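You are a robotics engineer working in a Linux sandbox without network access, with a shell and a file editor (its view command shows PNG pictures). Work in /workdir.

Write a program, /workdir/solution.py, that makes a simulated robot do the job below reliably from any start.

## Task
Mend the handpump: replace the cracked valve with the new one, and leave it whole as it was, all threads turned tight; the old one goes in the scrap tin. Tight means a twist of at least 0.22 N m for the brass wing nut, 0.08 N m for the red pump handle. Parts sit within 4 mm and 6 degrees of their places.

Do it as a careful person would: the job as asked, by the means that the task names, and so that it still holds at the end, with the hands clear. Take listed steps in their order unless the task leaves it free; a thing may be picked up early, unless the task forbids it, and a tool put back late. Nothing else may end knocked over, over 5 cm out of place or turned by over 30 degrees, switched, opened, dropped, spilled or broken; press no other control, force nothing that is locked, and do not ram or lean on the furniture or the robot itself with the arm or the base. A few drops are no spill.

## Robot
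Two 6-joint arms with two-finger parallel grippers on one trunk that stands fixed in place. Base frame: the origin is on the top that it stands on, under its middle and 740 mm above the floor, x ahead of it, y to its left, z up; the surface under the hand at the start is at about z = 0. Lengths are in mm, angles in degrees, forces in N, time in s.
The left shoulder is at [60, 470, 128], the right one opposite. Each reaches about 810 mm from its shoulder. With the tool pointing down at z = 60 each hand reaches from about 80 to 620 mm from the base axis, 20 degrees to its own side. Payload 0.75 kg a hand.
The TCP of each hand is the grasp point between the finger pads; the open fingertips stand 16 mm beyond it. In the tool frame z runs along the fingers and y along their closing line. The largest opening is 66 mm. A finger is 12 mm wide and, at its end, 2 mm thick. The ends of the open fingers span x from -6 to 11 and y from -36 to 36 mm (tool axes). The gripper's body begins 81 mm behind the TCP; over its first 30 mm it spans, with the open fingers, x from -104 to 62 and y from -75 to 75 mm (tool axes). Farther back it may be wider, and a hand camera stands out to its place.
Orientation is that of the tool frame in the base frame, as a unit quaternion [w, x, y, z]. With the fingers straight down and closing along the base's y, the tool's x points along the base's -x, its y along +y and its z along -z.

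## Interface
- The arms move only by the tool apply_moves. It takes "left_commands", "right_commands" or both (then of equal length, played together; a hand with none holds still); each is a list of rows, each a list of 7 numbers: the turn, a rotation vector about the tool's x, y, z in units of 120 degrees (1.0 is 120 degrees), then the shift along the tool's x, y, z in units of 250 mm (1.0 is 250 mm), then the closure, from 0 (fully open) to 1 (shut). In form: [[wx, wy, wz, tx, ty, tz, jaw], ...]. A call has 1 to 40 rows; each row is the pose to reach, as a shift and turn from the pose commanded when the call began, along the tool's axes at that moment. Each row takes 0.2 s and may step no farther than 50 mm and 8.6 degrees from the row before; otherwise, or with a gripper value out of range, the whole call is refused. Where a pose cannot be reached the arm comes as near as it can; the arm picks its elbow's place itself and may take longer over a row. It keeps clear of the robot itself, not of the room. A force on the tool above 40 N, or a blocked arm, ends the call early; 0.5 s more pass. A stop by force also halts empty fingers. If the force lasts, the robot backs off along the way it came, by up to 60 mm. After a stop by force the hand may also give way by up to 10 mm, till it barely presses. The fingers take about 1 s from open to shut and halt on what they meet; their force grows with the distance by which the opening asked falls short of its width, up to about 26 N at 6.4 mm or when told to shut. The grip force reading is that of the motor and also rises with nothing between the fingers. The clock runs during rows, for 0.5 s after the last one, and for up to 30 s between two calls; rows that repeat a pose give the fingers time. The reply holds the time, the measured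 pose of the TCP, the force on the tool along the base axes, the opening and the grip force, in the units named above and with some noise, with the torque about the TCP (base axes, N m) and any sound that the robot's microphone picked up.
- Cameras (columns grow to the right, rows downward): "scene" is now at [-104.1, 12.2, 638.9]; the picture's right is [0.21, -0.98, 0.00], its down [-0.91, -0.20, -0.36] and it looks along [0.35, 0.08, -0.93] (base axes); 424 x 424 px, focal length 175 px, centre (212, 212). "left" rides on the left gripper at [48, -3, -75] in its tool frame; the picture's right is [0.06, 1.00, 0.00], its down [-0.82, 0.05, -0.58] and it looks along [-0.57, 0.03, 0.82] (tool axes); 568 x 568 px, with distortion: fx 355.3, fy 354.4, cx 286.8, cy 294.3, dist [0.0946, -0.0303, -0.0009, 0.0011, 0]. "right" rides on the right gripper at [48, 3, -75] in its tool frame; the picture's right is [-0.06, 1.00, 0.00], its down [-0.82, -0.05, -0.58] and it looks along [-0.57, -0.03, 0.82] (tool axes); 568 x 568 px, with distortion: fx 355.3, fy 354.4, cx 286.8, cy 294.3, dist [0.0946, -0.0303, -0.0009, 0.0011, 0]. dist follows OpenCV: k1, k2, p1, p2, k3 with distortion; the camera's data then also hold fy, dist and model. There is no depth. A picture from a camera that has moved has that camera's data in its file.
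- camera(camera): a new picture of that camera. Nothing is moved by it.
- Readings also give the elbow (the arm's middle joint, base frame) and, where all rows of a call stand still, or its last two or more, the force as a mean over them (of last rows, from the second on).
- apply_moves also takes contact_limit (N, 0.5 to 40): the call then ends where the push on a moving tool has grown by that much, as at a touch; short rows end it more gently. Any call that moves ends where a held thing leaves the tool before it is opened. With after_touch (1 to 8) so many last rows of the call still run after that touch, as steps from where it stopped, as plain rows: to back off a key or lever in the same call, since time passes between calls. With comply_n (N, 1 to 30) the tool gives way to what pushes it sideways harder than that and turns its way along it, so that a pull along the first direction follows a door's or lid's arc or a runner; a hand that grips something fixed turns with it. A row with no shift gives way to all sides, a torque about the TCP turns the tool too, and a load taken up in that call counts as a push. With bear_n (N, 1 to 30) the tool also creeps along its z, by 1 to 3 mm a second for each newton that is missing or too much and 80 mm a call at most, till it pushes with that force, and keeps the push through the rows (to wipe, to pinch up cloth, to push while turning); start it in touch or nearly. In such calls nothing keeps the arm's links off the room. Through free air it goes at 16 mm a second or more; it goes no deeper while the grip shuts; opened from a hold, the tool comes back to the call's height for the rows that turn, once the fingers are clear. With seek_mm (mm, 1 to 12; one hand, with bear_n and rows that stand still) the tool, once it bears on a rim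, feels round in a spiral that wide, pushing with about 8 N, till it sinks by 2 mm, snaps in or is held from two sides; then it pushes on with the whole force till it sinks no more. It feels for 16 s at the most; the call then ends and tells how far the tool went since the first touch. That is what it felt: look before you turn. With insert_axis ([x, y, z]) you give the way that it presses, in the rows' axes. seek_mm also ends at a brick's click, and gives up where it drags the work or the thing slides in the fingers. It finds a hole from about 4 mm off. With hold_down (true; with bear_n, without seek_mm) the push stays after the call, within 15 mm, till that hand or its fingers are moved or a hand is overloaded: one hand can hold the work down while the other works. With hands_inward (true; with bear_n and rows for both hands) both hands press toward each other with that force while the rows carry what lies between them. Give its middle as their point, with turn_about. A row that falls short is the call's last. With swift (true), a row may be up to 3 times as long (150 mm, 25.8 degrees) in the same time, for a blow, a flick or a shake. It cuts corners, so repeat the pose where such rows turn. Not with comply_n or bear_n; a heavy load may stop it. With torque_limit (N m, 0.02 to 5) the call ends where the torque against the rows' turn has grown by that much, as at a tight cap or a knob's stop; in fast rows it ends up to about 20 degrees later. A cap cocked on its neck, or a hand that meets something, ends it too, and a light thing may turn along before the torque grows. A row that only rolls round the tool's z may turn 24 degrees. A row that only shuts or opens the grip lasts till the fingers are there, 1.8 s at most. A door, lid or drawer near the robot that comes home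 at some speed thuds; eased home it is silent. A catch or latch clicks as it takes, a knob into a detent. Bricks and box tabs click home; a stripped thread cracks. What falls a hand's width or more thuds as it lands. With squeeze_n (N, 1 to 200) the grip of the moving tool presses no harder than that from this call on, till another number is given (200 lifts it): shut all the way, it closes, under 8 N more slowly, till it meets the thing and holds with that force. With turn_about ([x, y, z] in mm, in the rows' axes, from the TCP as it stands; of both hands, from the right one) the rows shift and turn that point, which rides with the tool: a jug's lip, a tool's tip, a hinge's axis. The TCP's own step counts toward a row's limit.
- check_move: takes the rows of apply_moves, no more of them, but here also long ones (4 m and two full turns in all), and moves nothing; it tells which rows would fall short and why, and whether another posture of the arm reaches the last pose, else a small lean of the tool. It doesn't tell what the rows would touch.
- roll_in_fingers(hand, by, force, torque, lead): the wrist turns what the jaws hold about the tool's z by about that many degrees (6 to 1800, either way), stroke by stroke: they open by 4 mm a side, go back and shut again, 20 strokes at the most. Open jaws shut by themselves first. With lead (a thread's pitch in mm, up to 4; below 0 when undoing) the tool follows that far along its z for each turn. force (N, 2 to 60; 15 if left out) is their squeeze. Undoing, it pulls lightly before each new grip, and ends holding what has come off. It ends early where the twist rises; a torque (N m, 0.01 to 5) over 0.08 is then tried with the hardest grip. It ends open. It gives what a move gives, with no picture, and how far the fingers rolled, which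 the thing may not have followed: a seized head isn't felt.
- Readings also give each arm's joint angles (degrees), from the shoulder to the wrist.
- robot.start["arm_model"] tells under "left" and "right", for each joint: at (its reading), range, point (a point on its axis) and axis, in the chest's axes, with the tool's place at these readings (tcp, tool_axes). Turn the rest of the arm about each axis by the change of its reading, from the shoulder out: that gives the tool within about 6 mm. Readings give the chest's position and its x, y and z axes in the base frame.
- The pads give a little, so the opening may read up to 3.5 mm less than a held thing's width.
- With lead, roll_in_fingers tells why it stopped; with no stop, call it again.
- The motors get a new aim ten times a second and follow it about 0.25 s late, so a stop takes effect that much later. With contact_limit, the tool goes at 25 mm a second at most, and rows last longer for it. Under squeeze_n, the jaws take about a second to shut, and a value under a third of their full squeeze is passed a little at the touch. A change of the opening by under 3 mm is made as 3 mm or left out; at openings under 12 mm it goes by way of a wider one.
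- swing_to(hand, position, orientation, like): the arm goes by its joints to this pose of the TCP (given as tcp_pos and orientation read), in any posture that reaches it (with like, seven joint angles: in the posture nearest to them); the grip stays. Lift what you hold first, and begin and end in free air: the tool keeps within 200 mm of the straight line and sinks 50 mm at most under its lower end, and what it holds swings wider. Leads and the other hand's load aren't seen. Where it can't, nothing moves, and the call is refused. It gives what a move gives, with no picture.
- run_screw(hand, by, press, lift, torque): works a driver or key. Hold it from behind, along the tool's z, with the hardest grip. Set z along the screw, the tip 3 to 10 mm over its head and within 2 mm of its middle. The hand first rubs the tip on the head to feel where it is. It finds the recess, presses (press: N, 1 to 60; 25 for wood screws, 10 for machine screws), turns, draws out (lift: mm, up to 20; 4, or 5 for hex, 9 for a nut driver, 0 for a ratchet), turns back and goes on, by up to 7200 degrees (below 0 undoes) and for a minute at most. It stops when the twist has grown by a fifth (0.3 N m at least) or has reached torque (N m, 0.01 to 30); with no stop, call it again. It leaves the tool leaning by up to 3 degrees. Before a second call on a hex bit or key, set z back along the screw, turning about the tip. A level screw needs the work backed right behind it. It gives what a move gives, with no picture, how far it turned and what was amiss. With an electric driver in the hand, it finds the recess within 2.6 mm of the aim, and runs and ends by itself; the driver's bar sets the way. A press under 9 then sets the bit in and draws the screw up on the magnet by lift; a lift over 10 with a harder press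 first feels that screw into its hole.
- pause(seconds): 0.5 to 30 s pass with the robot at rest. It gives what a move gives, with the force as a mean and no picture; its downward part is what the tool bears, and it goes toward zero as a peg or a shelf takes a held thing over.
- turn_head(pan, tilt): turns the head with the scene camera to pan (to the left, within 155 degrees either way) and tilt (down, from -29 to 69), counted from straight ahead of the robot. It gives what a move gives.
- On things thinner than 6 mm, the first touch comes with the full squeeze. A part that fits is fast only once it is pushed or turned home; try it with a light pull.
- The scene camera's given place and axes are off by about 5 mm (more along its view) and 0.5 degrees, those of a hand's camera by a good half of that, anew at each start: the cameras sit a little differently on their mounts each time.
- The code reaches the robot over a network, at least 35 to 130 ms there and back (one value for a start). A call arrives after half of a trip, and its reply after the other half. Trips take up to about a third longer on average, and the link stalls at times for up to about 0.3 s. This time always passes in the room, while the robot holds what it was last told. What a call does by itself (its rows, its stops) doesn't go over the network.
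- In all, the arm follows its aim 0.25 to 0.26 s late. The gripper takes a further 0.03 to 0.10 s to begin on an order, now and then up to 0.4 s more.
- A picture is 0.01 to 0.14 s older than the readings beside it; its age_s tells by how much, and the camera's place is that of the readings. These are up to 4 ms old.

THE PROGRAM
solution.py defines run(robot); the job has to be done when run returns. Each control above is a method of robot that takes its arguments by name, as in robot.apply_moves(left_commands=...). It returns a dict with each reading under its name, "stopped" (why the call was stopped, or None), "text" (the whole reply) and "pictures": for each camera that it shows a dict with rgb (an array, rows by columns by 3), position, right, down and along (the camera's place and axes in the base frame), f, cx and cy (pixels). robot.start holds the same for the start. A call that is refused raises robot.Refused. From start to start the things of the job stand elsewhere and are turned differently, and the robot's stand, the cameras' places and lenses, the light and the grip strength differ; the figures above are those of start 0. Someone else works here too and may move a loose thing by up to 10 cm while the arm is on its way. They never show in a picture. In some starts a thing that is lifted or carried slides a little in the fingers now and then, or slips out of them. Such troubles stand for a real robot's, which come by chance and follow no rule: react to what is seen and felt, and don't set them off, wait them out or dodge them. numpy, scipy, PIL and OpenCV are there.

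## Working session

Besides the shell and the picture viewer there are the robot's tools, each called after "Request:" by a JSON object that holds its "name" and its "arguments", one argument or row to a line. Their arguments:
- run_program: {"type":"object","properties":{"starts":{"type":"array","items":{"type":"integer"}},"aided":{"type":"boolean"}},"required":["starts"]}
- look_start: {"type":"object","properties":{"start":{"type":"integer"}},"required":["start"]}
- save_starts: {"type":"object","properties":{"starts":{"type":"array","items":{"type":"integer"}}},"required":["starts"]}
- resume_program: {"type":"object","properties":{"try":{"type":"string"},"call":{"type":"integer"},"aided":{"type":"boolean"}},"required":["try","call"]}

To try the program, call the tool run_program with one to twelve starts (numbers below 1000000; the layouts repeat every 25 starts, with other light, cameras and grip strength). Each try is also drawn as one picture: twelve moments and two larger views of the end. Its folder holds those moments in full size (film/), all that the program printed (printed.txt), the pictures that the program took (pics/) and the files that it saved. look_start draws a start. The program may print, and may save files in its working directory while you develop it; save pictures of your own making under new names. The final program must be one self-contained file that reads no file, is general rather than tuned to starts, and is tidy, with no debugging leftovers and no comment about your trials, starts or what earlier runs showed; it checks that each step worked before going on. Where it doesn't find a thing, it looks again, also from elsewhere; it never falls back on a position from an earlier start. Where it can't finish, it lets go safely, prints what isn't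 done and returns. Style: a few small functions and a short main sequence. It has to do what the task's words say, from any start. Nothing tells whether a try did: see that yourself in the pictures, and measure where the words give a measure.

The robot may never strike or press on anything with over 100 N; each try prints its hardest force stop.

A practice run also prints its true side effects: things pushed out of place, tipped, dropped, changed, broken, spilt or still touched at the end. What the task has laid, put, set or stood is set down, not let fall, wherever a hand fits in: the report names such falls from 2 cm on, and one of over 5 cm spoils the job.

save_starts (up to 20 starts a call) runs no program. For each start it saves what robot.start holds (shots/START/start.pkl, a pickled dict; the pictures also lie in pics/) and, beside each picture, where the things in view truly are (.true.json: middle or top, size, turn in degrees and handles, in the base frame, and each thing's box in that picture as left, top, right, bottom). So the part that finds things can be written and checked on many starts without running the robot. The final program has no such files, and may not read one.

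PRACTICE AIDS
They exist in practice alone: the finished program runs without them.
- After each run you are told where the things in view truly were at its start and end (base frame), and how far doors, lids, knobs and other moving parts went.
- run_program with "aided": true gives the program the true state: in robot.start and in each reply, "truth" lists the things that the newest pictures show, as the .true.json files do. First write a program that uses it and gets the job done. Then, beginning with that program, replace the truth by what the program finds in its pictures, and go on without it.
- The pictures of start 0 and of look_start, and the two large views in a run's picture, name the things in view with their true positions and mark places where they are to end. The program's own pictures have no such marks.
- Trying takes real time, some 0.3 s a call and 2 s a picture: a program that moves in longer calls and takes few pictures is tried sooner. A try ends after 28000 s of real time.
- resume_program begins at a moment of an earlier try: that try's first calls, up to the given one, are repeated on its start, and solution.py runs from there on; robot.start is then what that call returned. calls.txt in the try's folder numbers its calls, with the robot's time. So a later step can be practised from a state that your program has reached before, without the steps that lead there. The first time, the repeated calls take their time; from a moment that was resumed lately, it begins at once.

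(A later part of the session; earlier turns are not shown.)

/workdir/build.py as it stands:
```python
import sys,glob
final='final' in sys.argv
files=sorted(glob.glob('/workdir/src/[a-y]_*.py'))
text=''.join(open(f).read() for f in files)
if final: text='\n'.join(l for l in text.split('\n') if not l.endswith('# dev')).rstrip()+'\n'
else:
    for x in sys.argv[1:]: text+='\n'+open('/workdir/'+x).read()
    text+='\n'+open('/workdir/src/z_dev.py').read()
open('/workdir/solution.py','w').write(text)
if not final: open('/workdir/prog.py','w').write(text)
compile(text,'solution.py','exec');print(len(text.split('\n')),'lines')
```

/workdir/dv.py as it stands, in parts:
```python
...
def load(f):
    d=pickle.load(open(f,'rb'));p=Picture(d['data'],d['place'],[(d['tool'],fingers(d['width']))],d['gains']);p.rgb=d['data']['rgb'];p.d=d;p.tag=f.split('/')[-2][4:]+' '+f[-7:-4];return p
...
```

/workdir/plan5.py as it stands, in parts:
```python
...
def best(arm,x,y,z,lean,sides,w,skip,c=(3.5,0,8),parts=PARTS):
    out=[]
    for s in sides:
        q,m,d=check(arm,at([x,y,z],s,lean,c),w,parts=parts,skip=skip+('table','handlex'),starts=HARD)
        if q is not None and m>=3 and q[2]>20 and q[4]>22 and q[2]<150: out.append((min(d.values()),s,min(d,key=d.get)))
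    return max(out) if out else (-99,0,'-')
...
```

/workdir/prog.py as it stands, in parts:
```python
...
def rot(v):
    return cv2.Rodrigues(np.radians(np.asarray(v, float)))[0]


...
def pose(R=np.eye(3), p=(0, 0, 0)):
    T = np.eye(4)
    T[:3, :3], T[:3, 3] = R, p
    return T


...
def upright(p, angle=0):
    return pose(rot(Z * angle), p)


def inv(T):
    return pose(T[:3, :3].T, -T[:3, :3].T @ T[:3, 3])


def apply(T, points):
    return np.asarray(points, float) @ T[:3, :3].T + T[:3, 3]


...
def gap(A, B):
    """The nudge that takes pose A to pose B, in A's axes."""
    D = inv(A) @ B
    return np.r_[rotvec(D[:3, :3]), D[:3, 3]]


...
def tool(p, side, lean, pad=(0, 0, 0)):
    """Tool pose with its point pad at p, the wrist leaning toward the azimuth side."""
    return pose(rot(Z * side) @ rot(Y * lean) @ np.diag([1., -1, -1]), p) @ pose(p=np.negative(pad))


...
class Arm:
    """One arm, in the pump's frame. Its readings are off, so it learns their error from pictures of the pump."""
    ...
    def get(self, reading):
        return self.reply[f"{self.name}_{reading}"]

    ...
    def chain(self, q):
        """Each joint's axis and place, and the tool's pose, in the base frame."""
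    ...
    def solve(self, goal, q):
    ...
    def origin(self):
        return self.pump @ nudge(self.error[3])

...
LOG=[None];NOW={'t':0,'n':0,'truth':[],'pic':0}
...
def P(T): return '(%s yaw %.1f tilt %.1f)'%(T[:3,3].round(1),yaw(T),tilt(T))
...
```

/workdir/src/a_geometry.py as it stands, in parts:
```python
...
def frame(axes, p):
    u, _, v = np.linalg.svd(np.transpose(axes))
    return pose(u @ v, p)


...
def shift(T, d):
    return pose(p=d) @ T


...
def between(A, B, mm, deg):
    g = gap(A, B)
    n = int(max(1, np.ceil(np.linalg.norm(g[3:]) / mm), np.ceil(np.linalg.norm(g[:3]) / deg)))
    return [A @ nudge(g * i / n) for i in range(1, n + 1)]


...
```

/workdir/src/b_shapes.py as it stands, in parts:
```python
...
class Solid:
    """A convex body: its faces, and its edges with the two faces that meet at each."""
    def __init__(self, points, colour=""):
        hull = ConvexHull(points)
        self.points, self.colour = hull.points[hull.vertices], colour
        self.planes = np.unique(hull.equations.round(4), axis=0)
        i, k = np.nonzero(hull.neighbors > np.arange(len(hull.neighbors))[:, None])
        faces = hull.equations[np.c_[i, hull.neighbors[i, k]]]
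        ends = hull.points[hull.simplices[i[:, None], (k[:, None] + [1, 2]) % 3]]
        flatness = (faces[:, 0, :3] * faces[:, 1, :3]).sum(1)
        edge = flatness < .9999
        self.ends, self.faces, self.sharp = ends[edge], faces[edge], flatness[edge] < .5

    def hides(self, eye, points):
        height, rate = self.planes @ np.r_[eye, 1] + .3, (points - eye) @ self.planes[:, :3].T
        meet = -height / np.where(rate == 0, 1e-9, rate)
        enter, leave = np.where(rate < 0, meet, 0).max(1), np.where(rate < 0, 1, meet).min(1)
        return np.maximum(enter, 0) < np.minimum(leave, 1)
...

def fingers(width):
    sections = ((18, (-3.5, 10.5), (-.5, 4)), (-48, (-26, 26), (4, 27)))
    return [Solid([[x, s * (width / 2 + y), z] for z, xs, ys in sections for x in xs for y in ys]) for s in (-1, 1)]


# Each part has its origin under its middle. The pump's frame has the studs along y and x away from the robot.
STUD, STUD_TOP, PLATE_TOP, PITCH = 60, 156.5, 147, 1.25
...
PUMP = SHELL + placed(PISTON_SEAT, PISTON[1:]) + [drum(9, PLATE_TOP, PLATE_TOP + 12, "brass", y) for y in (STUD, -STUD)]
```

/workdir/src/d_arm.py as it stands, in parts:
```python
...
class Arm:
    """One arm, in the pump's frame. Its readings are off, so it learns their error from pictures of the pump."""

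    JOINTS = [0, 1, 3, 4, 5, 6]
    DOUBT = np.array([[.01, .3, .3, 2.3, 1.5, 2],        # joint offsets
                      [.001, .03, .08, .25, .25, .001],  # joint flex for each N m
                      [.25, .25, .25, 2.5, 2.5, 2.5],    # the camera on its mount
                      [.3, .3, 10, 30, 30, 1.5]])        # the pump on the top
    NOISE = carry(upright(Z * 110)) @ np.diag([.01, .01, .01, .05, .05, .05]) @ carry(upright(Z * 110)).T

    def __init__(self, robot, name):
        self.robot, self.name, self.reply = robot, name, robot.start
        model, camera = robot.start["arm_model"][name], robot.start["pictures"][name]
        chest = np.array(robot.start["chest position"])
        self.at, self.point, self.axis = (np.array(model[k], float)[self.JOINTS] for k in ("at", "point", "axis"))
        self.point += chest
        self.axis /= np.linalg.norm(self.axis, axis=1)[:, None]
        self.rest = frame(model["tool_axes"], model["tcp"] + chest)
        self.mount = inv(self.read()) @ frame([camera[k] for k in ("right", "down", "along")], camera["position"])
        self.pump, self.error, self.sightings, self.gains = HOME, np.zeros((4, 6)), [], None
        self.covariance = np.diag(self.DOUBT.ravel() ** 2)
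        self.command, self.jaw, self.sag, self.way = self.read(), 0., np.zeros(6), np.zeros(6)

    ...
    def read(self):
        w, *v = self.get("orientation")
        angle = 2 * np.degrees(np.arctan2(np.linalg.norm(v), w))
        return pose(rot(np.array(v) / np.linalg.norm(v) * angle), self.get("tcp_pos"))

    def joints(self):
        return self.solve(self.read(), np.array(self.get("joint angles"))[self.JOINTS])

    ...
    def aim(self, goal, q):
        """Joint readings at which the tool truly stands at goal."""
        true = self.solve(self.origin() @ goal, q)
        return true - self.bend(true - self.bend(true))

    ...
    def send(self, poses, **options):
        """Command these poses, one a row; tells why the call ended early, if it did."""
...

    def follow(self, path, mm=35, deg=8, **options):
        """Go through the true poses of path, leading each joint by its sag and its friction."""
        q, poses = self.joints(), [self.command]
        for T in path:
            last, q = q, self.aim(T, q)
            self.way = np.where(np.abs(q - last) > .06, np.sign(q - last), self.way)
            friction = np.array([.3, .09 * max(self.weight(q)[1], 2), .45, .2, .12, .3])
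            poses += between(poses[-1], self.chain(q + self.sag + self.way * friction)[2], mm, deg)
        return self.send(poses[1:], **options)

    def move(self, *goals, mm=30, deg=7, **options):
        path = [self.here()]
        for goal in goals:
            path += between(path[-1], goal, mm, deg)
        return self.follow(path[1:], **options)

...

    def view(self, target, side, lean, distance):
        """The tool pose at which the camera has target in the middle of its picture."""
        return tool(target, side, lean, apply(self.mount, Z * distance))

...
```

```bash
cd /workdir; cat > pl.py <<'E'
# offline planner on the new code, pump frame
from prog import *
import prog,pickle
prog.LOG[0]=open('/dev/null','w')
LAY={k:v for k,v in pickle.load(open('/workdir/v/layouts.pkl','rb')).items() if k<25}
O=np.array([130,80,0.])
class Rb: start=pickle.load(open('/workdir/shots/0/start.pkl','rb'))
ARM={n:Arm(Rb,n) for n in('left','right')}
for a in ARM.values(): a.pump=pose(p=O)
LIM=np.array([[-66,76],[-104,70],[2,178],[-175,175],[-105,126],[-175,175.]])
def boxpts(lo,hi,st=7):
    g=np.stack(np.meshgrid(*[np.linspace(a,b,max(2,int((b-a)/st)+2)) for a,b in zip(lo,hi)]),-1).reshape(-1,3)
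    return g[((g==lo)|(g==hi)).any(1)]
_H={}
def handpts(w):
    w=round(w)
    if w not in _H:
        F=[]
        for z in np.arange(16,-75,-3.):
            hx=np.interp(z,[-75,-50,-6,16],[30,30,13,5]);cx=np.interp(z,[-50,16],[0,3.5]);inner=w/2+(16-z)*.04;outer=w/2+np.interp(z,[-75,-52,16],[29,29,2])
            F+=[[cx+a*hx,s*y,z] for a in(-1,-.5,0,.5,1) for s in(-1,1) for y in(inner,outer)]
        _H[w]=np.vstack([F,boxpts([-22,-75,-105],[22,75,-74]),boxpts([35,-20,-100],[62,20,-73]),boxpts([-104,-35,-150],[-40,35,-93],12),boxpts([-40,-35,-240],[40,35,-105],12)])
    return _H[w]
def sbox(P,lo,hi):
    d=np.maximum(np.array(lo)-P,P-hi);return np.linalg.norm(np.maximum(d,0),axis=1)+np.minimum(d.max(1),0)
def scyl(P,x,y,r,z0,z1):
    d=np.c_[np.hypot(P[:,0]-x,P[:,1]-y)-r,np.maximum(z0-P[:,2],P[:,2]-z1)];return np.linalg.norm(np.maximum(d,0),axis=1)+np.minimum(d.max(1),0)
LEAF={s:inv(pose(rot(Z*(L['leaf'][1]+90)),[*L['leaf'][0],0]-O)@pose(rot(Y*29),[-96.5,0,0])) for s,L in LAY.items()}
TIN={s:inv(upright([*L['tin'][0],0]-O,L['tin'][1])) for s,L in LAY.items() if L['tin']}
OB=dict(table=lambda P:P[:,2]+20*(P[:,2]>0),base=lambda P:np.minimum(sbox(P,[-44,-84,0],[44,84,11]),scyl(P,0,0,39,0,40.5)),
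 studs=lambda P:np.minimum(scyl(P,0,-60,4,0,157),scyl(P,0,60,4,0,157)),barrel=lambda P:np.minimum(scyl(P,0,0,29,0,135),sbox(P,[-78,-11,85],[-20,11,121])),
 plate=lambda P:sbox(P,[-29,-75,135],[29,75,147]),rod=lambda P:scyl(P,0,0,5,135,215),handle=lambda P:sbox(P,[-9,-36,213],[9,36,228]),
 mast=lambda P:np.minimum(scyl(P,-130,-80,52,0,45),scyl(P,-130,-80,32,0,700)),ring=lambda P:scyl(P,150,-240,26,0,36))
TOP=('handle','rod','plate');BARE=TOP+('barrel',)
def ik(name,T,q0=None):
    A=ARM[name];G=A.origin()@T;w=G[:3,3]-200*G[:3,2];best=None
    q1=np.degrees(np.arctan2(A.point[0][1]-w[1],w[0]-60))
    for q4,q5 in ((0,90),(50,50),(-50,50)) if q0 is None else [(0,0)]:
        q=A.solve(G,np.array([q1,0,100,q4,q5,0.]) if q0 is None else q0)
        if q0 is None: q[3:]=(q[3:]+180)%360-180
        e=np.abs(gap(G,A.chain(q)[2])).max();m=np.minimum(q-LIM[:,0],LIM[:,1]-q).min()
        if e<.5 and (best is None or (m>0)+(q[4]>0)*.5>best[0]): best=((m>0)+(q[4]>0)*.5,q,m)
        if best and best[0]==1.5: break
    return best[1:] if best else (None,-99)
def body(name,T,w,q):
    Pn=apply(T,handpts(w));n0=len(Pn);r=np.zeros(n0)
    if q is not None:
        pt=ARM[name].chain(q)[1]-O;t=np.linspace(0,1,15)[:,None]
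        Pn=np.vstack([Pn]+[pt[i]+(pt[i+1]-pt[i])*t for i in(1,2,3)]);r=np.r_[r,np.full(45,35)]
    return Pn,r,n0
def check(name,T,w,skip=(),starts=range(25),q0=None,extra={}):
    q,m=ik(name,T,q0);Pn,r,n0=body(name,T,w,q)
    d={k:(f(Pn)-r).min() for k,f in {**OB,**extra}.items() if k not in skip}
    d['bases']=min(scyl(Pn[:n0],-70,y,100,0,90).min() for y in(390,-550))
    lf=[(sbox(apply(LEAF[s],Pn),[0,-210,0],[40,210,303])-r).min() for s in starts];d['leaf%d'%list(starts)[np.argmin(lf)]]=min(lf)
    low=Pn[:n0][Pn[:n0,2]<70]
    if len(low) and 'tin' not in skip: d['tin']=min([sbox(apply(TIN[s],low),[-60,-60,0],[60,60,30]).min() for s in starts if s in TIN] or [99])
    return q,m,d
def show(tag,name,T,w,n=3,**k):
    q,m,d=check(name,T,w,**k)
    print(tag,name[0],None if q is None else np.round(q).astype(int).tolist(),'m%.0f'%m,' '.join('%s %.0f'%kv for kv in sorted(d.items(),key=lambda kv:kv[1])[:n]))
    return q
E
cat > x0.py <<'E'
def run(robot): pass
E
python3 build.py x0.py; cat > s2.py <<'E'
from pl import *
for side in(-75,-68,-60):
  for lean in(35,45,55):
    for z in(220,335): show(f'handle {side} {lean} z{z}','right',tool(Z*z,side,lean,(3.5,0,6)),40,skip=('handle','rod'))
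for side in(-60,-45,-30,-15,0):
  for lean in(20,27,35): show(f'barrel {side} {lean}','right',tool(Z*122,side,lean,(3.5,0,8)),66,skip=BARE)
for name in ARM:
 for side in(-20,-10,0,10):
  for lean in(22,27,33,40): show(f'valve {side} {lean}',name,tool(Z*45,side,lean,(3.5,0,11)),40,skip=BARE+('base',))
E
python3 s2.py
```

```text
616 lines
handle -75 35 z220 r [77, 18, 73, 18, 59, -33] m-1 mast 39 plate 62 studs 73
handle -75 35 z335 r [77, 25, 40, 16, 84, -25] m-1 mast 39 table 113 leaf10 171
handle -75 45 z220 r [75, 13, 84, 29, 46, -43] m1 mast 39 plate 62 studs 73
handle -75 45 z335 r [75, 15, 59, 22, 66, -31] m1 mast 39 table 113 leaf10 161
handle -75 55 z220 r [74, 11, 93, 47, 35, -61] m2 mast 40 plate 63 studs 69
handle -75 55 z335 r [74, 9, 73, 32, 52, -41] m2 mast 40 table 113 leaf10 152
handle -68 35 z220 r [76, 20, 70, 22, 63, -42] m0 mast 44 plate 62 studs 71
handle -68 35 z335 r [76, 28, 35, 20, 88, -32] m0 mast 44 table 113 leaf10 169
handle -68 45 z220 r [74, 15, 81, 34, 51, -53] m2 mast 45 plate 62 studs 71
handle -68 45 z335 r [74, 18, 55, 28, 71, -39] m2 mast 45 table 113 leaf10 158
handle -68 55 z220 r [71, 13, 90, 52, 43, -69] m5 mast 48 plate 63 studs 68
handle -68 55 z335 r [72, 12, 69, 39, 58, -49] m4 mast 48 table 113 leaf10 147
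handle -60 35 z220 r [74, 22, 67, 26, 68, -51] m2 mast 48 plate 62 studs 70
handle -60 35 z335 r [74, 33, 25, 24, 95, -38] m2 mast 48 table 113 leaf10 168
handle -60 45 z220 r [72, 18, 77, 39, 58, -61] m4 mast 53 plate 62 studs 69
handle -60 45 z335 r [72, 21, 50, 33, 78, -46] m4 mast 53 table 113 leaf10 156
handle -60 55 z220 r [69, 16, 85, 54, 52, -76] m7 mast 59 plate 63 studs 67
handle -60 55 z335 r [69, 16, 64, 44, 66, -56] m7 mast 59 table 113 leaf10 144
barrel -60 20 r [78, 31, 66, 14, 68, -46] m-2 studs 10 mast 46 leaf10 70
barrel -60 27 r [76, 27, 74, 21, 60, -51] m-0 studs 4 mast 46 leaf10 64
barrel -60 35 r [74, 24, 81, 31, 53, -61] m2 studs 2 mast 49 leaf10 56
barrel -45 20 r [77, 34, 61, 17, 75, -61] m-1 studs 5 mast 51 leaf17 69
barrel -45 27 r [75, 31, 67, 25, 69, -67] m1 studs 3 mast 57 leaf17 65
barrel -45 35 r [72, 29, 73, 35, 64, -75] m4 studs 3 leaf10 59 mast 64
barrel -30 20 r [76, 38, 54, 19, 83, -76] m-0 studs -3 mast 63 leaf17 67
barrel -30 27 r [74, 37, 58, 27, 80, -80] m2 studs -2 leaf10 58 mast 69
barrel -30 35 r [71, 36, 62, 35, 77, -86] m5 studs -2 leaf10 47 base 72
barrel -15 20 r [76, 43, 44, 20, 92, -88] m0 studs 3 mast 53 leaf10 68
barrel -15 27 r [73, 43, 46, 27, 91, -91] m3 studs 1 leaf10 58 mast 62
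barrel -15 35 r [71, 44, 48, 35, 91, -95] m5 studs 2 leaf10 44 base 72
barrel 0 20 r [76, 51, 30, 20, 103, -100] m0 studs 5 mast 46 leaf17 65
barrel 0 27 r [74, 54, 26, 27, 106, -100] m2 studs 5 leaf17 56 mast 60
barrel 0 35 r [71, 58, 21, 35, 110, -99] m5 studs 6 leaf17 42 base 72
valve -20 22 l [71, 23, 94, 17, 77, -135] m5 studs -2 leaf10 27 table 58
valve -20 27 l [70, 26, 92, 20, 81, -137] m6 studs -2 leaf10 19 table 58
valve -20 33 l [68, 29, 89, 24, 86, -139] m8 studs 1 leaf10 9 table 58
valve -20 40 l [66, 33, 85, 27, 92, -141] m10 leaf10 -7 studs 3 table 58
valve -10 22 l [70, 21, 97, 20, 74, -127] m6 studs -2 leaf10 29 mast 53
valve -10 27 l [68, 24, 95, 23, 77, -130] m8 studs 2 leaf10 21 table 58
valve -10 33 l [66, 26, 93, 27, 81, -133] m10 studs 6 leaf10 10 table 58
valve -10 40 l [64, 30, 91, 31, 87, -135] m12 leaf10 -6 studs 7 table 58
valve 0 22 l [70, 20, 100, 22, 70, -120] m6 studs 4 leaf10 28 mast 51
valve 0 27 l [67, 21, 99, 26, 72, -123] m9 studs 7 leaf10 20 table 58
valve 0 33 l [65, 23, 98, 31, 76, -127] m11 studs 9 leaf10 9 table 58
valve 0 40 l [63, 26, 96, 35, 81, -131] m13 leaf10 -7 studs 14 table 58
valve 10 22 l [69, 17, 104, 24, 65, -112] m7 studs -2 leaf10 28 mast 52
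valve 10 27 l [67, 19, 103, 29, 67, -117] m9 studs 2 leaf10 20 table 58
valve 10 33 l [64, 21, 103, 34, 70, -121] m12 studs 6 leaf10 11 table 58
valve 10 40 l [61, 23, 102, 39, 74, -126] m15 leaf17 -10 studs 7 table 58
valve -20 22 r [75, 43, 59, 22, 77, -90] m1 studs -2 leaf10 27 table 58
valve -20 27 r [73, 44, 60, 28, 77, -93] m3 studs -2 leaf10 19 table 58
valve -20 33 r [71, 44, 61, 34, 77, -98] m5 studs 1 leaf10 9 table 58
valve -20 40 r [69, 45, 62, 41, 78, -102] m7 leaf10 -7 studs 3 table 58
valve -10 22 r [75, 47, 52, 22, 83, -98] m1 studs -2 leaf10 29 mast 53
valve -10 27 r [73, 48, 52, 27, 84, -101] m3 studs 2 leaf10 21 table 58
valve -10 33 r [71, 49, 52, 33, 86, -103] m5 studs 6 leaf10 10 table 58
valve -10 40 r [69, 51, 51, 39, 88, -106] m7 leaf10 -6 studs 7 table 58
valve 0 22 r [75, 51, 45, 21, 90, -106] m1 studs 4 leaf10 28 mast 51
valve 0 27 r [74, 53, 43, 26, 93, -107] m2 studs 7 leaf10 20 table 58
valve 0 33 r [72, 55, 40, 31, 95, -108] m4 studs 9 leaf10 9 table 58
valve 0 40 r [70, 59, 36, 38, 99, -109] m6 leaf10 -7 studs 14 table 58
valve 10 22 r [76, 56, 36, 20, 98, -113] m0 studs -2 leaf10 28 mast 52
valve 10 27 r [74, 59, 30, 25, 102, -113] m2 studs 2 leaf10 20 table 58
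valve 10 33 r [72, 66, 18, 31, 109, -111] m4 studs 6 leaf10 11 table 58
valve 10 40 r None m-99 leaf17 -10 studs 7 table 58
```

```bash
cd /workdir; cat > s3.py <<'E'
from pl import *
import sys
HARD=[5,10,17,22,24,2,19,21,23,1,3,18,12,0]
def best(name,p,lean,sides,w,skip,pad=(3.5,0,8),extra={},mm=2.5):
    out=[]
    for s in sides:
        q,m,d=check(name,tool(p,s,lean,pad),w,skip=skip+('table',),starts=HARD,extra=extra)
        if q is not None and m>=mm and 30<q[2]<150 and q[4]>22: out.append((min(d.values()),s,min(d,key=d.get)))
    return max(out) if out else (-99,0,'-')
def table(tag,name,xs,ys,z,lean,sides,w,skip,**k):
    print(tag,'y=',list(ys))
    for x in xs: print('x%4d '%x,' '.join('%3.0f@%-4d%-6s'%b for b in [best(name,[x,y,z],lean,sides,w,skip,**k) for y in ys]))
if __name__=='__main__':
    table('nutA','left',(-140,-110,-80,-50,-20,10),(130,160,190,220,250),12,45,(-15,0,15,30,45,60,75,90),52,())
    table('barrel','left',(10,40,70,100),(-140,-160,-180),92,20,(0,20,40,60,80),66,BARE)
    table('valveL','left',(110,140,170,200),(-80,-110,-140,-170),14,27,(30,60,90,110,130),40,BARE)
    for side in(15,30,45,60):
        for lean in(15,20,25): show(f'barrel {side} {lean}','left',tool(Z*126,side,lean,(3.5,0,8)),66,skip=BARE)
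E
python3 s3.py
```

```text
nutA y= [130, 160, 190, 220, 250]
x-140   34@15  studs   47@0   base    25@0   bases    9@-15 bases  -99@0   -     
x-110   17@15  studs   37@15  bases   39@-15 bases    9@-15 bases  -99@0   -     
x -80   22@30  studs   28@15  leaf17  27@-15 leaf17  18@-15 bases   -6@-15 bases 
x -50   15@30  leaf17  18@30  leaf17   6@15  leaf17   5@-15 leaf17   5@-15 bases 
x -20    5@45  leaf17  -8@30  leaf17  -4@30  leaf5  -17@15  leaf17 -14@15  leaf5 
x  10  -20@45  leaf17 -18@45  leaf17 -20@30  leaf5  -20@30  leaf17 -20@30  leaf24
barrel y= [-140, -160, -180]
x  10  -99@0   -      -99@0   -      -99@0   -     
x  40   30@0   studs   36@20  studs   51@20  studs 
x  70   49@0   leaf10  56@20  studs   59@40  studs 
x 100   36@20  leaf10  48@60  leaf10  55@80  ring  
valveL y= [-80, -110, -140, -170]
x 110  -20@110 leaf10  -8@110 leaf10  20@110 leaf10  35@110 studs 
x 140  -20@130 leaf5  -12@110 leaf10  10@130 leaf10  28@130 ring  
x 170  -20@130 leaf10  -7@130 leaf10  14@130 leaf10  19@130 ring  
x 200  -20@130 leaf5  -16@130 leaf10   1@130 leaf10  21@130 leaf10
barrel 15 15 l [73, 9, 97, 16, 74, -97] m3 studs 2 mast 37 leaf17 74
barrel 15 20 l [70, 10, 98, 21, 75, -101] m6 studs 3 mast 48 leaf17 66
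barrel 15 25 l [68, 11, 98, 26, 76, -105] m8 studs 3 leaf17 59 mast 60
barrel 30 15 l [73, 7, 100, 16, 70, -82] m3 studs -1 mast 43 leaf17 73
barrel 30 20 l [70, 7, 102, 21, 69, -87] m6 studs -3 mast 54 leaf17 66
barrel 30 25 l [68, 7, 103, 27, 69, -92] m8 studs -3 leaf17 58 mast 66
barrel 45 15 l [73, 5, 103, 14, 65, -67] m3 studs 10 mast 39 leaf17 75
barrel 45 20 l [71, 4, 106, 20, 63, -72] m5 studs 7 mast 50 leaf17 68
barrel 45 25 l [69, 3, 108, 26, 61, -78] m7 studs 4 leaf17 61 mast 62
barrel 60 15 l [75, 3, 106, 12, 61, -50] m1 studs 17 mast 36 base 76
barrel 60 20 l [73, 1, 109, 17, 57, -55] m3 studs 12 mast 46 leaf17 75
barrel 60 25 l [70, 0, 112, 24, 54, -61] m6 studs 8 mast 56 leaf17 69
```

```bash
cd /workdir; python3 - <<'E'
import cv2,numpy as np,glob
ims=[]
for s in (0,5,10,13,18,24):
    f=sorted(glob.glob(f'shots/{s}/pics/*right.png'));g=sorted(glob.glob(f'shots/{s}/pics/*scene.png'))
    if not f: print('none',s);continue
    a=cv2.resize(cv2.imread(f[0])[::-1,::-1],(280,280));b=cv2.resize(cv2.imread(g[0]),(280,280));ims.append(np.vstack([a,b]))
cv2.imwrite('v/a.png',np.hstack(ims))
E
```

```text
(no output)
```

View /workdir/v/a.png

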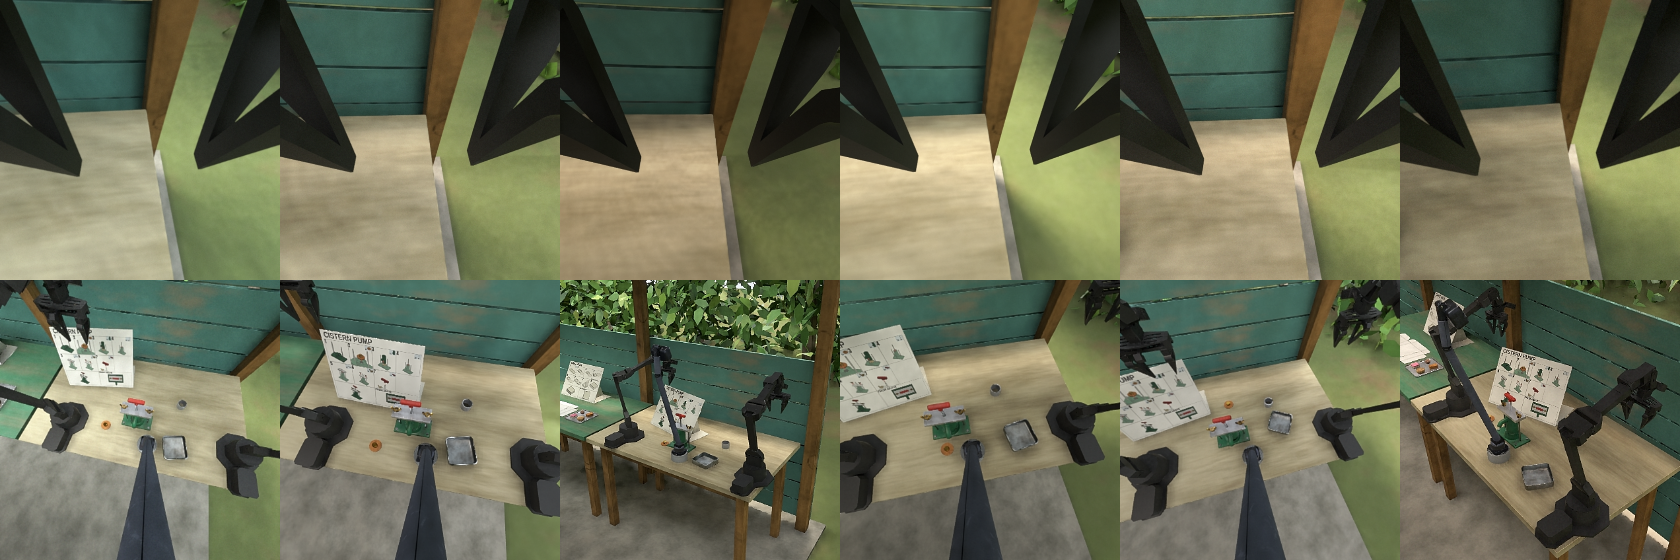

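```bash
cd /workdir; cat > s4.py <<'E'
from pl import *
HARD=[5,10,17,22,24]
C=[]
for x in range(-170,-20,20):
  for y in range(90,260,20):
    for s in range(-30,61,15):
        T=tool([x,y,11],s,45,(3.5,0,11))
        q,m,d=check('left',T,52,skip=('table','tin'),starts=HARD)
        if q is not None and m>=2.5 and q[2]<160 and min(d.values())>8: C.append((x,y,s,min(d.values()),T,q))
print(len(C))
for st,L in LAY.items():
    v=np.array([*L['valve'][0],0])-O
    sc=[(min(c[3],np.minimum(scyl(apply(c[4],handpts(52)),*v[:2],28,0,4),scyl(apply(c[4],handpts(52)),*v[:2],11,0,21)).min(),np.hypot(c[0]-v[0],c[1]-v[1])-50),c[:3],int(c[5][2])) for c in C]
    b=max(sc)
    out=[]
    for lean in(27,35,42,50):
        r=[]
        for s in range(-30,151,10):
            q,m,d=check('left',tool(v+Z*14,s,lean,(3.5,0,11)),40,skip=BARE+('table','tin'),starts=[st])
            if q is not None and m>=2.5 and 25<q[2]<165: r.append((round(min(d.values())),s,min(d,key=d.get)[:4]))
        out.append((lean,max(r)) if r else (lean,None))
        if r and max(r)[0]>15: break
    print(st,v[:2].astype(int),'nut %.0f'%b[0],b[1],b[2],'valve',out)
E
time python3 s4.py
```

```text
91
0 [-65 171] nut 18 (-130, 150, 15) 148 valve [(27, (42, 10, 'stud'))]
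1 [107  70] nut 45 (-150, 170, 0) 146 valve [(27, (38, 80, 'base'))]
2 [-130  145] nut 26 (-70, 230, -30) 138 valve [(27, None), (35, None), (42, (43, 20, 'base'))]
3 [-91 223] nut 26 (-110, 110, 45) 154 valve [(27, (11, -20, 'base')), (35, (24, -30, 'base'))]
4 [104   6] nut 45 (-150, 170, 0) 146 valve [(27, (53, 0, 'base'))]
5 [-123  149] nut 26 (-70, 230, -30) 138 valve [(27, None), (35, None), (42, (39, 20, 'base'))]
6 [ 25 179] nut 45 (-150, 170, 0) 146 valve [(27, (56, 30, 'base'))]
7 [ 31 198] nut 45 (-150, 170, 0) 146 valve [(27, (66, 0, 'base'))]
8 [ 31 138] nut 45 (-150, 170, 0) 146 valve [(27, (31, 70, 'stud'))]
9 [-114  230] nut 31 (-70, 150, 30) 150 valve [(27, (-9, 20, 'base')), (35, (4, -20, 'base')), (42, (18, -30, 'base'))]
10 [-28 113] nut 32 (-150, 150, 15) 149 valve [(27, (12, 60, 'stud')), (35, (15, 80, 'stud')), (42, (22, 90, 'base'))]
11 [ 33 258] nut 45 (-150, 170, 0) 146 valve [(27, (53, -30, 'base'))]
12 [ 87 166] nut 45 (-150, 170, 0) 146 valve [(27, (70, 110, 'base'))]
13 [-95  29] nut 45 (-150, 170, 0) 146 valve [(27, None), (35, None), (42, (-2, 40, 'stud')), (50, (-2, 50, 'stud'))]
14 [ -7 159] nut 28 (-150, 170, 0) 146 valve [(27, (50, 30, 'stud'))]
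15 [ 75 258] nut 45 (-150, 170, 0) 146 valve [(27, (51, -20, 'leaf'))]
16 [-58 117] nut 26 (-70, 230, -30) 138 valve [(27, (16, 60, 'base'))]
17 [-45 190] nut 19 (-130, 130, 0) 136 valve [(27, (41, -10, 'base'))]
18 [209  -5] nut 45 (-150, 170, 0) 146 valve [(27, (67, -30, 'leaf'))]
19 [-83 142] nut 21 (-70, 230, -30) 138 valve [(27, (37, 40, 'stud'))]
20 [ 12 181] nut 43 (-150, 150, 15) 149 valve [(27, (47, 30, 'base'))]
21 [-25 179] nut 20 (-130, 130, 0) 136 valve [(27, (44, 10, 'stud'))]
22 [-28 234] nut 34 (-130, 150, 0) 140 valve [(27, (30, -30, 'base'))]
23 [-123  101] nut 33 (-90, 190, -15) 138 valve [(27, None), (35, None), (42, (19, 10, 'stud'))]
24 [-11 191] nut 29 (-150, 150, 15) 149 valve [(27, (48, -10, 'stud'))]
real	0m5.523s
user	0m5.673s
sys	0m0.032s
```

```bash
cd /workdir; ls runs/022_start0 runs/022_start0/film | head -40 | tr '\n' ' '; python3 - <<'E'
import cv2,glob,numpy as np
f=sorted(glob.glob('/workdir/runs/022_start3/film/*.png'));print(len(f),cv2.imread(f[0]).shape)
ims=[cv2.imread(f[i]) for i in (5,8)]
cv2.imwrite('/workdir/v/a.png',np.hstack(ims))
E
```

```text
runs/022_start0: calls.txt ck_spunleft.pk film film.png log.txt p001.pkl p002.pkl p003.pkl p004.pkl p005.pkl p006.pkl p007.pkl p008.pkl p009.pkl p010.pkl p011.pkl p012.pkl p013.pkl p014.pkl p015.pkl p016.pkl p017.pkl p018.pkl p019.pkl p020.pkl p021.pkl p022.pkl p023.pkl p024.pkl paths.pk pics printed.txt solution.py  runs/022_start0/film: 00_0s.png 01_18s.png 02_37s.png 03_54s.png 12 (400, 640, 3)
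```

View /workdir/v/a.png

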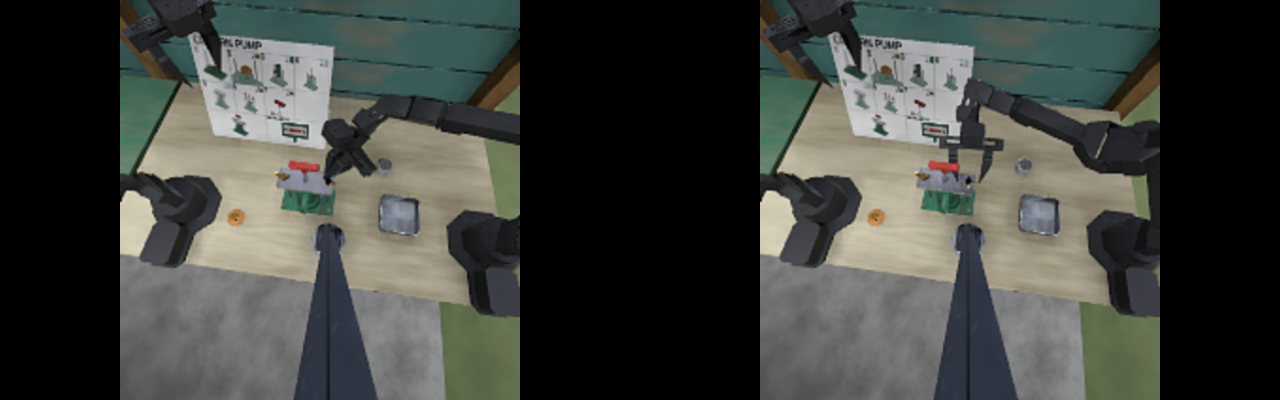

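```bash
cd /workdir; cat > s5.py <<'E'
from s3 import *
def tinclear(x,y,r): return min(sbox(apply(TIN[s],np.array([[x,y,10.]])),[-60,-60,-99],[60,60,99])[0] for s in TIN)-r
for b in((35,-135),(45,-150),(35,-160),(55,-125)):
    ex=dict(B=lambda P:scyl(P,*b,29,0,100))
    print('barrel',b,'tin %.0f'%tinclear(*b,29),'base %.0f'%(sbox(np.array([[*b,5.]]),[-44,-84,-99],[44,84,99])[0]-29),[best('left',[*b,92],l,(0,10,20,30,40,55),66,BARE) for l in (20,24)])
    table('valveL','left',(130,150,170,190,220),(-140,-155,-170),14,27,(70,90,100,110,120,130,145),40,BARE,extra=ex)
E
python3 s5.py | sed 's/np.float64//g'
```

```text
barrel (35, -135) tin 38 base 22 [((23.146444791005575), 0, 'studs'), ((27.24939964875984), 0, 'studs')]
valveL y= [-140, -155, -170]
x 130   -8@90  leaf10  -7@90  B       -1@70  leaf10
x 150    1@145 B       -2@130 B        6@130 B     
x 170    9@145 leaf10  15@145 B       18@130 B     
x 190   14@145 leaf10  25@145 leaf10  22@130 ring  
x 220   12@145 leaf10  19@145 leaf10  24@145 leaf10
barrel (45, -150) tin 30 base 37 [((40.077601886233076), 0, 'studs'), ((43.69637148804426), 0, 'studs')]
valveL y= [-140, -155, -170]
x 130   -6@100 B       -6@90  B       -1@70  B     
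x 150   -2@110 B       -3@100 leaf10  -4@100 B     
x 170    3@145 B       10@145 B        7@145 B     
x 190   14@145 leaf10  25@145 leaf10  21@145 ring  
x 220   12@145 leaf10  19@145 leaf10  24@145 leaf10
barrel (35, -160) tin 16 base 47 [((38.461732432697325), 10, 'studs'), ((40.271648375914836), 10, 'studs')]
valveL y= [-140, -155, -170]
x 130   -1@100 leaf10  -2@90  leaf10  -1@70  leaf10
x 150    6@120 B        6@110 B        5@100 leaf10
x 170   13@130 B       13@145 B       14@145 ring  
x 190   14@145 leaf10  25@145 leaf10  22@130 ring  
x 220   12@145 leaf10  19@145 leaf10  24@145 leaf10
barrel (55, -125) tin 57 base 13 [((39.53480996886474), 0, 'studs'), ((44.166113500589944), 0, 'studs')]
valveL y= [-140, -155, -170]
x 130  -10@90  B      -14@70  leaf10 -10@70  B     
x 150   -7@145 B       -5@130 B       -5@120 B     
x 170   -2@145 B        3@130 B        5@130 B     
x 190   14@145 leaf10  15@130 B       22@130 ring  
x 220   12@145 leaf10  19@145 leaf10  24@145 leaf10
```

```bash
cd /workdir; cp -r src old/src_022
python3 - <<'E'
import re
p='/workdir/src/b_shapes.py';s=open(p).read()
s=s.replace('''        self.ends, self.faces, self.sharp = ends[edge], faces[edge], flatness[edge] < .5
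''','''        self.ends, self.faces, self.sharp = ends[edge], faces[edge], flatness[edge] < .5
        self.dots = np.vstack([np.linspace(a, b, 2 + int(np.linalg.norm(b - a) / 8)) for a, b in self.ends])

    def distance(self, points):
        return (points @ self.planes[:, :3].T + self.planes[:, 3]).max(1).min()
''')
s=s.replace('''def fingers(width):
    sections''','''def box(xs, ys, zs):
    return Solid([[x, y, z] for x in xs for y in ys for z in zs])


@lru_cache
def fingers(width):
    sections''')
s=s.replace('''# Each part has its origin''','''HAND = [box((-22, 22), (-75, 75), (-105, -74)), box((35, 62), (-20, 20), (-100, -73)),
        box((-104, -40), (-35, 35), (-150, -93)), box((-35, 35), (-30, 30), (-240, -105))]

# Each part has its origin''')
open(p,'w').write(s)
p='/workdir/src/a_geometry.py';s=open(p).read()
s=s.replace('import cv2\n','from functools import lru_cache\n\nimport cv2\n');open(p,'w').write(s)

p='/workdir/src/d_arm.py';s=open(p).read()
s=s.replace('''    NOISE = carry''','''    SOFT = np.array([0, -.3, -.2, -1, -.6, 0])           # degrees that a joint gives way for each N m
    WAIST, REACH = 75.5, 592
    NOISE = carry''')
s=s.replace('''self.read(), 0., np.zeros(6), np.zeros(6)''','''self.read(), 0., np.array([0, 1, .4, -.1, -.1, 0]), np.zeros(6)''')
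a=s.index('    def follow(');b=s.index('    def move(')
s=s[:a]+'''    def follow(self, path, **options):
        """Go through the true poses of path, leading each joint by its sag and its friction."""
        q, poses = self.joints(), [self.command]
        for T in path:
            last, q = q, self.aim(T, q)
            self.way = np.where(np.abs(q - last) > .06, np.sign(q - last), self.way)
            weight = self.weight(q)
            led = q + self.sag + self.SOFT * weight + self.way * [.3, .09 * max(weight[1], 2), .45, .2, .12, .3]
            led[0] = min(led[0], self.WAIST + 1)
            poses += between(poses[-1], self.chain(led)[2], 45, 8.5)
        return self.send(poses[1:], **options)

'''+s[b:]
a=s.index('    def view(')
s=s[:a]+'''    def wrist(self, T):
        """Where the wrist stands from the shoulder with the tool at T."""
        return apply(self.origin() @ T, apply(inv(self.rest), self.point[4])) - self.point[1]

    def reaches(self, T):
        x, y, z = self.wrist(T)
        return 130 < np.linalg.norm([x, y, z]) < self.REACH and np.degrees(np.arctan2(abs(y), x)) < self.WAIST - .5

    def over(self, T, height):
        """T raised toward height, as far as the arm reaches."""
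        x, y, z = self.wrist(T)
        return shift(T, Z * max(min(height - T[2, 3], np.sqrt(max(self.REACH ** 2 - x * x - y * y, 0)) - z), 0))

    def travel(self, goal, height, **options):
        """Go up to height, across, and down to goal."""
        here = self.here()
        return self.move(*[self.over(T, height) for T in [here, *between(here, goal, 30, 7)]], goal, **options)

'''+s[a:]
open(p,'w').write(s)
E
grep -n "def move" -A22 src/d_arm.py; grep -n '"name"' -h shots/13/pics/*scene*.true.json | head; python3 -c "
import json,glob
print(json.load(open(glob.glob('/workdir/shots/13/pics/*scene*.true.json')[0])))" | cut -c1-1800
```

```text
142:    def move(self, *goals, mm=30, deg=7, **options):
143-        path = [self.here()]
144-        for goal in goals:
145-            path += between(path[-1], goal, mm, deg)
146-        return self.follow(path[1:], **options)
147-
148-    def settle(self, goal, within=1.3, tries=5):
149-        """Learn the sag here, in free air, till the tool stands at goal."""
150-        for i in range(tries):
151-            q = self.joints()
152-            self.sag = np.clip(self.sag + (self.aim(goal, q) - q) * (.6 if i else .9), -4, 4)
153-            if np.linalg.norm(gap(goal, self.here()).reshape(2, 3), axis=1).max() < within:
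154-                break
155-            self.follow([goal])
156-
157-    def grip(self, width, **options):
158-        self.jaw = float(np.clip(1 - width / 66, 0, 1))
159-        self.send([self.command], **options)
160-        return self.get("grip_width")
161-
162-    def wrist(self, T):
163-        """Where the wrist stands from the shoulder with the tool at T."""
164-        return apply(self.origin() @ T, apply(inv(self.rest), self.point[4])) - self.point[1]
1:{"time_s": 0.0, "things": [{"name": "new valve", "centre": [35.0, 109.0, 11.0], "size": [56.0, 56.0, 21.0], "yaw": 136.0, "tilt": 0, "foot_top_z": [0.0, 21.0], "box": [152, 246, 172, 266]}, {"name": "pump barrel", "centre": [105.0, 80.0, 85.0], "size": [58.0, 107.0, 100.0], "yaw": -90.0, "tilt": 0, "foot_top_z": [35.0, 135.0], "box": [153, 215, 176, 241]}, {"name": "pump piston", "centre": [130.0, 80.0, 130.0], "size": [46.0, 46.0, 159.0], "yaw": -90.0, "tilt": 0, "foot_top_z": [51.0, 210.0], "box": [152, 197, 160, 207]}, {"name": "pump head plate", "centre": [130.0, 80.0, 141.0], "size": [150.0, 58.0, 12.0], "yaw": -90.0, "tilt": 0, "foot_top_z": [135.0, 147.0], "box": [126, 190, 190, 223]}, {"name": "brass wing nut", "centre": [130.0, 140.0, 158.0], "size": [40.0, 18.0, 23.0], "yaw": -90.0, "tilt": 0, "foot_top_z": [147.0, 170.0], "box": [121, 204, 140, 213]}, {"name": "brass wing nut", "centre": [130.0, 20.0, 158.0], "size": [40.0, 18.0, 23.0], "yaw": -90.0, "tilt": 0, "foot_top_z": [147.0, 170.0], "box": [173, 195, 190, 204]}, {"name": "red pump handle", "centre": [130.0, 80.0, 215.0], "size": [72.0, 18.0, 27.0], "yaw": -90.0, "tilt": 0, "foot_top_z": [201.0, 228.0], "box": [132, 185, 167, 199]}, {"name": "cis scrap", "top": [35.0, -218.0, 4.0], "size": [114.0, 114.0], "yaw": -80.0}, {"name": "leaflet",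 "centre": [378.0, 382.0, 133.0], "size": [420.0, 193.0, 265.0], "yaw": -79.0, "tilt": 0, "foot_top_z": [0.0, 265.0], "box": [0, 68, 139, 216]}, {"name": "press ring", "centre": [280.0, -160.0, 18.0], "size": [51.0, 51.0, 36.0], "yaw": -98.0, "tilt": 0, "foot_top_z": [0.0, 36.0], "box": [227, 157, 244, 177]}]}
{'time_s': 0.0, 'things': [{'name': 'new valve', 'centre': [35.0, 109.0, 11.0], 'size': [56.0, 56.0, 21.0], 'yaw': 136.0, 'tilt': 0, 'foot_top_z': [0.0, 21.0], 'box': [152, 246, 172, 266]}, {'name': 'pump barrel', 'centre': [105.0, 80.0, 85.0], 'size': [58.0, 107.0, 100.0], 'yaw': -90.0, 'tilt': 0, 'foot_top_z': [35.0, 135.0], 'box': [153, 215, 176, 241]}, {'name': 'pump piston', 'centre': [130.0, 80.0, 130.0], 'size': [46.0, 46.0, 159.0], 'yaw': -90.0, 'tilt': 0, 'foot_top_z': [51.0, 210.0], 'box': [152, 197, 160, 207]}, {'name': 'pump head plate', 'centre': [130.0, 80.0, 141.0], 'size': [150.0, 58.0, 12.0], 'yaw': -90.0, 'tilt': 0, 'foot_top_z': [135.0, 147.0], 'box': [126, 190, 190, 223]}, {'name': 'brass wing nut', 'centre': [130.0, 140.0, 158.0], 'size': [40.0, 18.0, 23.0], 'yaw': -90.0, 'tilt': 0, 'foot_top_z': [147.0, 170.0], 'box': [121, 204, 140, 213]}, {'name': 'brass wing nut', 'centre': [130.0, 20.0, 158.0], 'size': [40.0, 18.0, 23.0], 'yaw': -90.0, 'tilt': 0, 'foot_top_z': [147.0, 170.0], 'box': [173, 195, 190, 204]}, {'name': 'red pump handle', 'centre': [130.0, 80.0, 215.0], 'size': [72.0, 18.0, 27.0], 'yaw': -90.0, 'tilt': 0, 'foot_top_z': [201.0, 228.0], 'box': [132, 185, 167, 199]}, {'name': 'cis scrap', 'top': [35.0, -218.0, 4.0], 'size': [114.0, 114.0], 'yaw': -80.0}, {'name': 'leaflet', 'centre': [378.0, 382.0, 133.0], 'size': [420.0, 193.0, 265.0], 'yaw': -79.0, 'tilt': 0, 'foot_top_z': [0.0, 265.0], 'box': [0, 68, 139, 216]}, {'name': 'press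 ring', 'centre': [280.0, -160.0, 18.0], 'size': [51.0, 51.0, 36.0], 'yaw': -98.0, 'tilt': 0, 'foot_top_z': [0.0, 36.0], 'box': [227, 157, 244, 177]}]}
```

```bash
cd /workdir; ls runs/017_start13 | tr '\n' ' '; python3 - <<'E'
import pickle,cv2,numpy as np,glob
ims=[]
for s in (13,5,9,23):
    fs=sorted(glob.glob(f'runs/017_start{s}/*.pkl'))
    for f in fs:
        if any(k in f for k in ('xx',)): pass
    d=[f for f in fs]
    print(s,[f.split('/')[-1] for f in fs][-6:])
    break
E
```

```text
000l_v.pkl 001l_v.pkl 002l_w20.pkl 003l_v.pkl 004l_v.pkl 005l_v.pkl 006l_v.pkl 007l_v.pkl 008l_t.pkl 009l_t.pkl 010r_v.pkl 011r_v.pkl 012r_w20.pkl 013r_v.pkl 014r_v.pkl 015r_v.pkl 016r_v.pkl 017r_t.pkl 018r_t.pkl cal.pk calls.txt film film.png pics printed.txt solution.py start.pk 13 ['013r_v.pkl', '014r_v.pkl', '015r_v.pkl', '016r_v.pkl', '017r_t.pkl', '018r_t.pkl']
```

```bash
cd /workdir; python3 - <<'E'
import pickle,cv2,numpy as np,glob
ims=[]
for s in (13,5,10,4):
    row=[]
    for n in ('008l_t','009l_t','017r_t','018r_t'):
        d=pickle.load(open(f'runs/017_start{s}/{n}.pkl','rb'))
        if s==13 and n=='008l_t': print(d.keys() if isinstance(d,dict) else type(d))
        rgb=(d.get('rgb') if 'rgb' in d else d['data']['rgb'] if 'data' in d else [v for v in d.values() if isinstance(v,dict) and 'rgb' in v][0]['rgb'])
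        row.append(cv2.resize(rgb[::-1,::-1,::-1],(380,380),interpolation=cv2.INTER_AREA))
    ims.append(np.hstack(row))
cv2.imwrite('v/a.png',np.vstack(ims[:3]))
E
```

```text
dict_keys(['pic', 'last', 'truth', 'side'])
```

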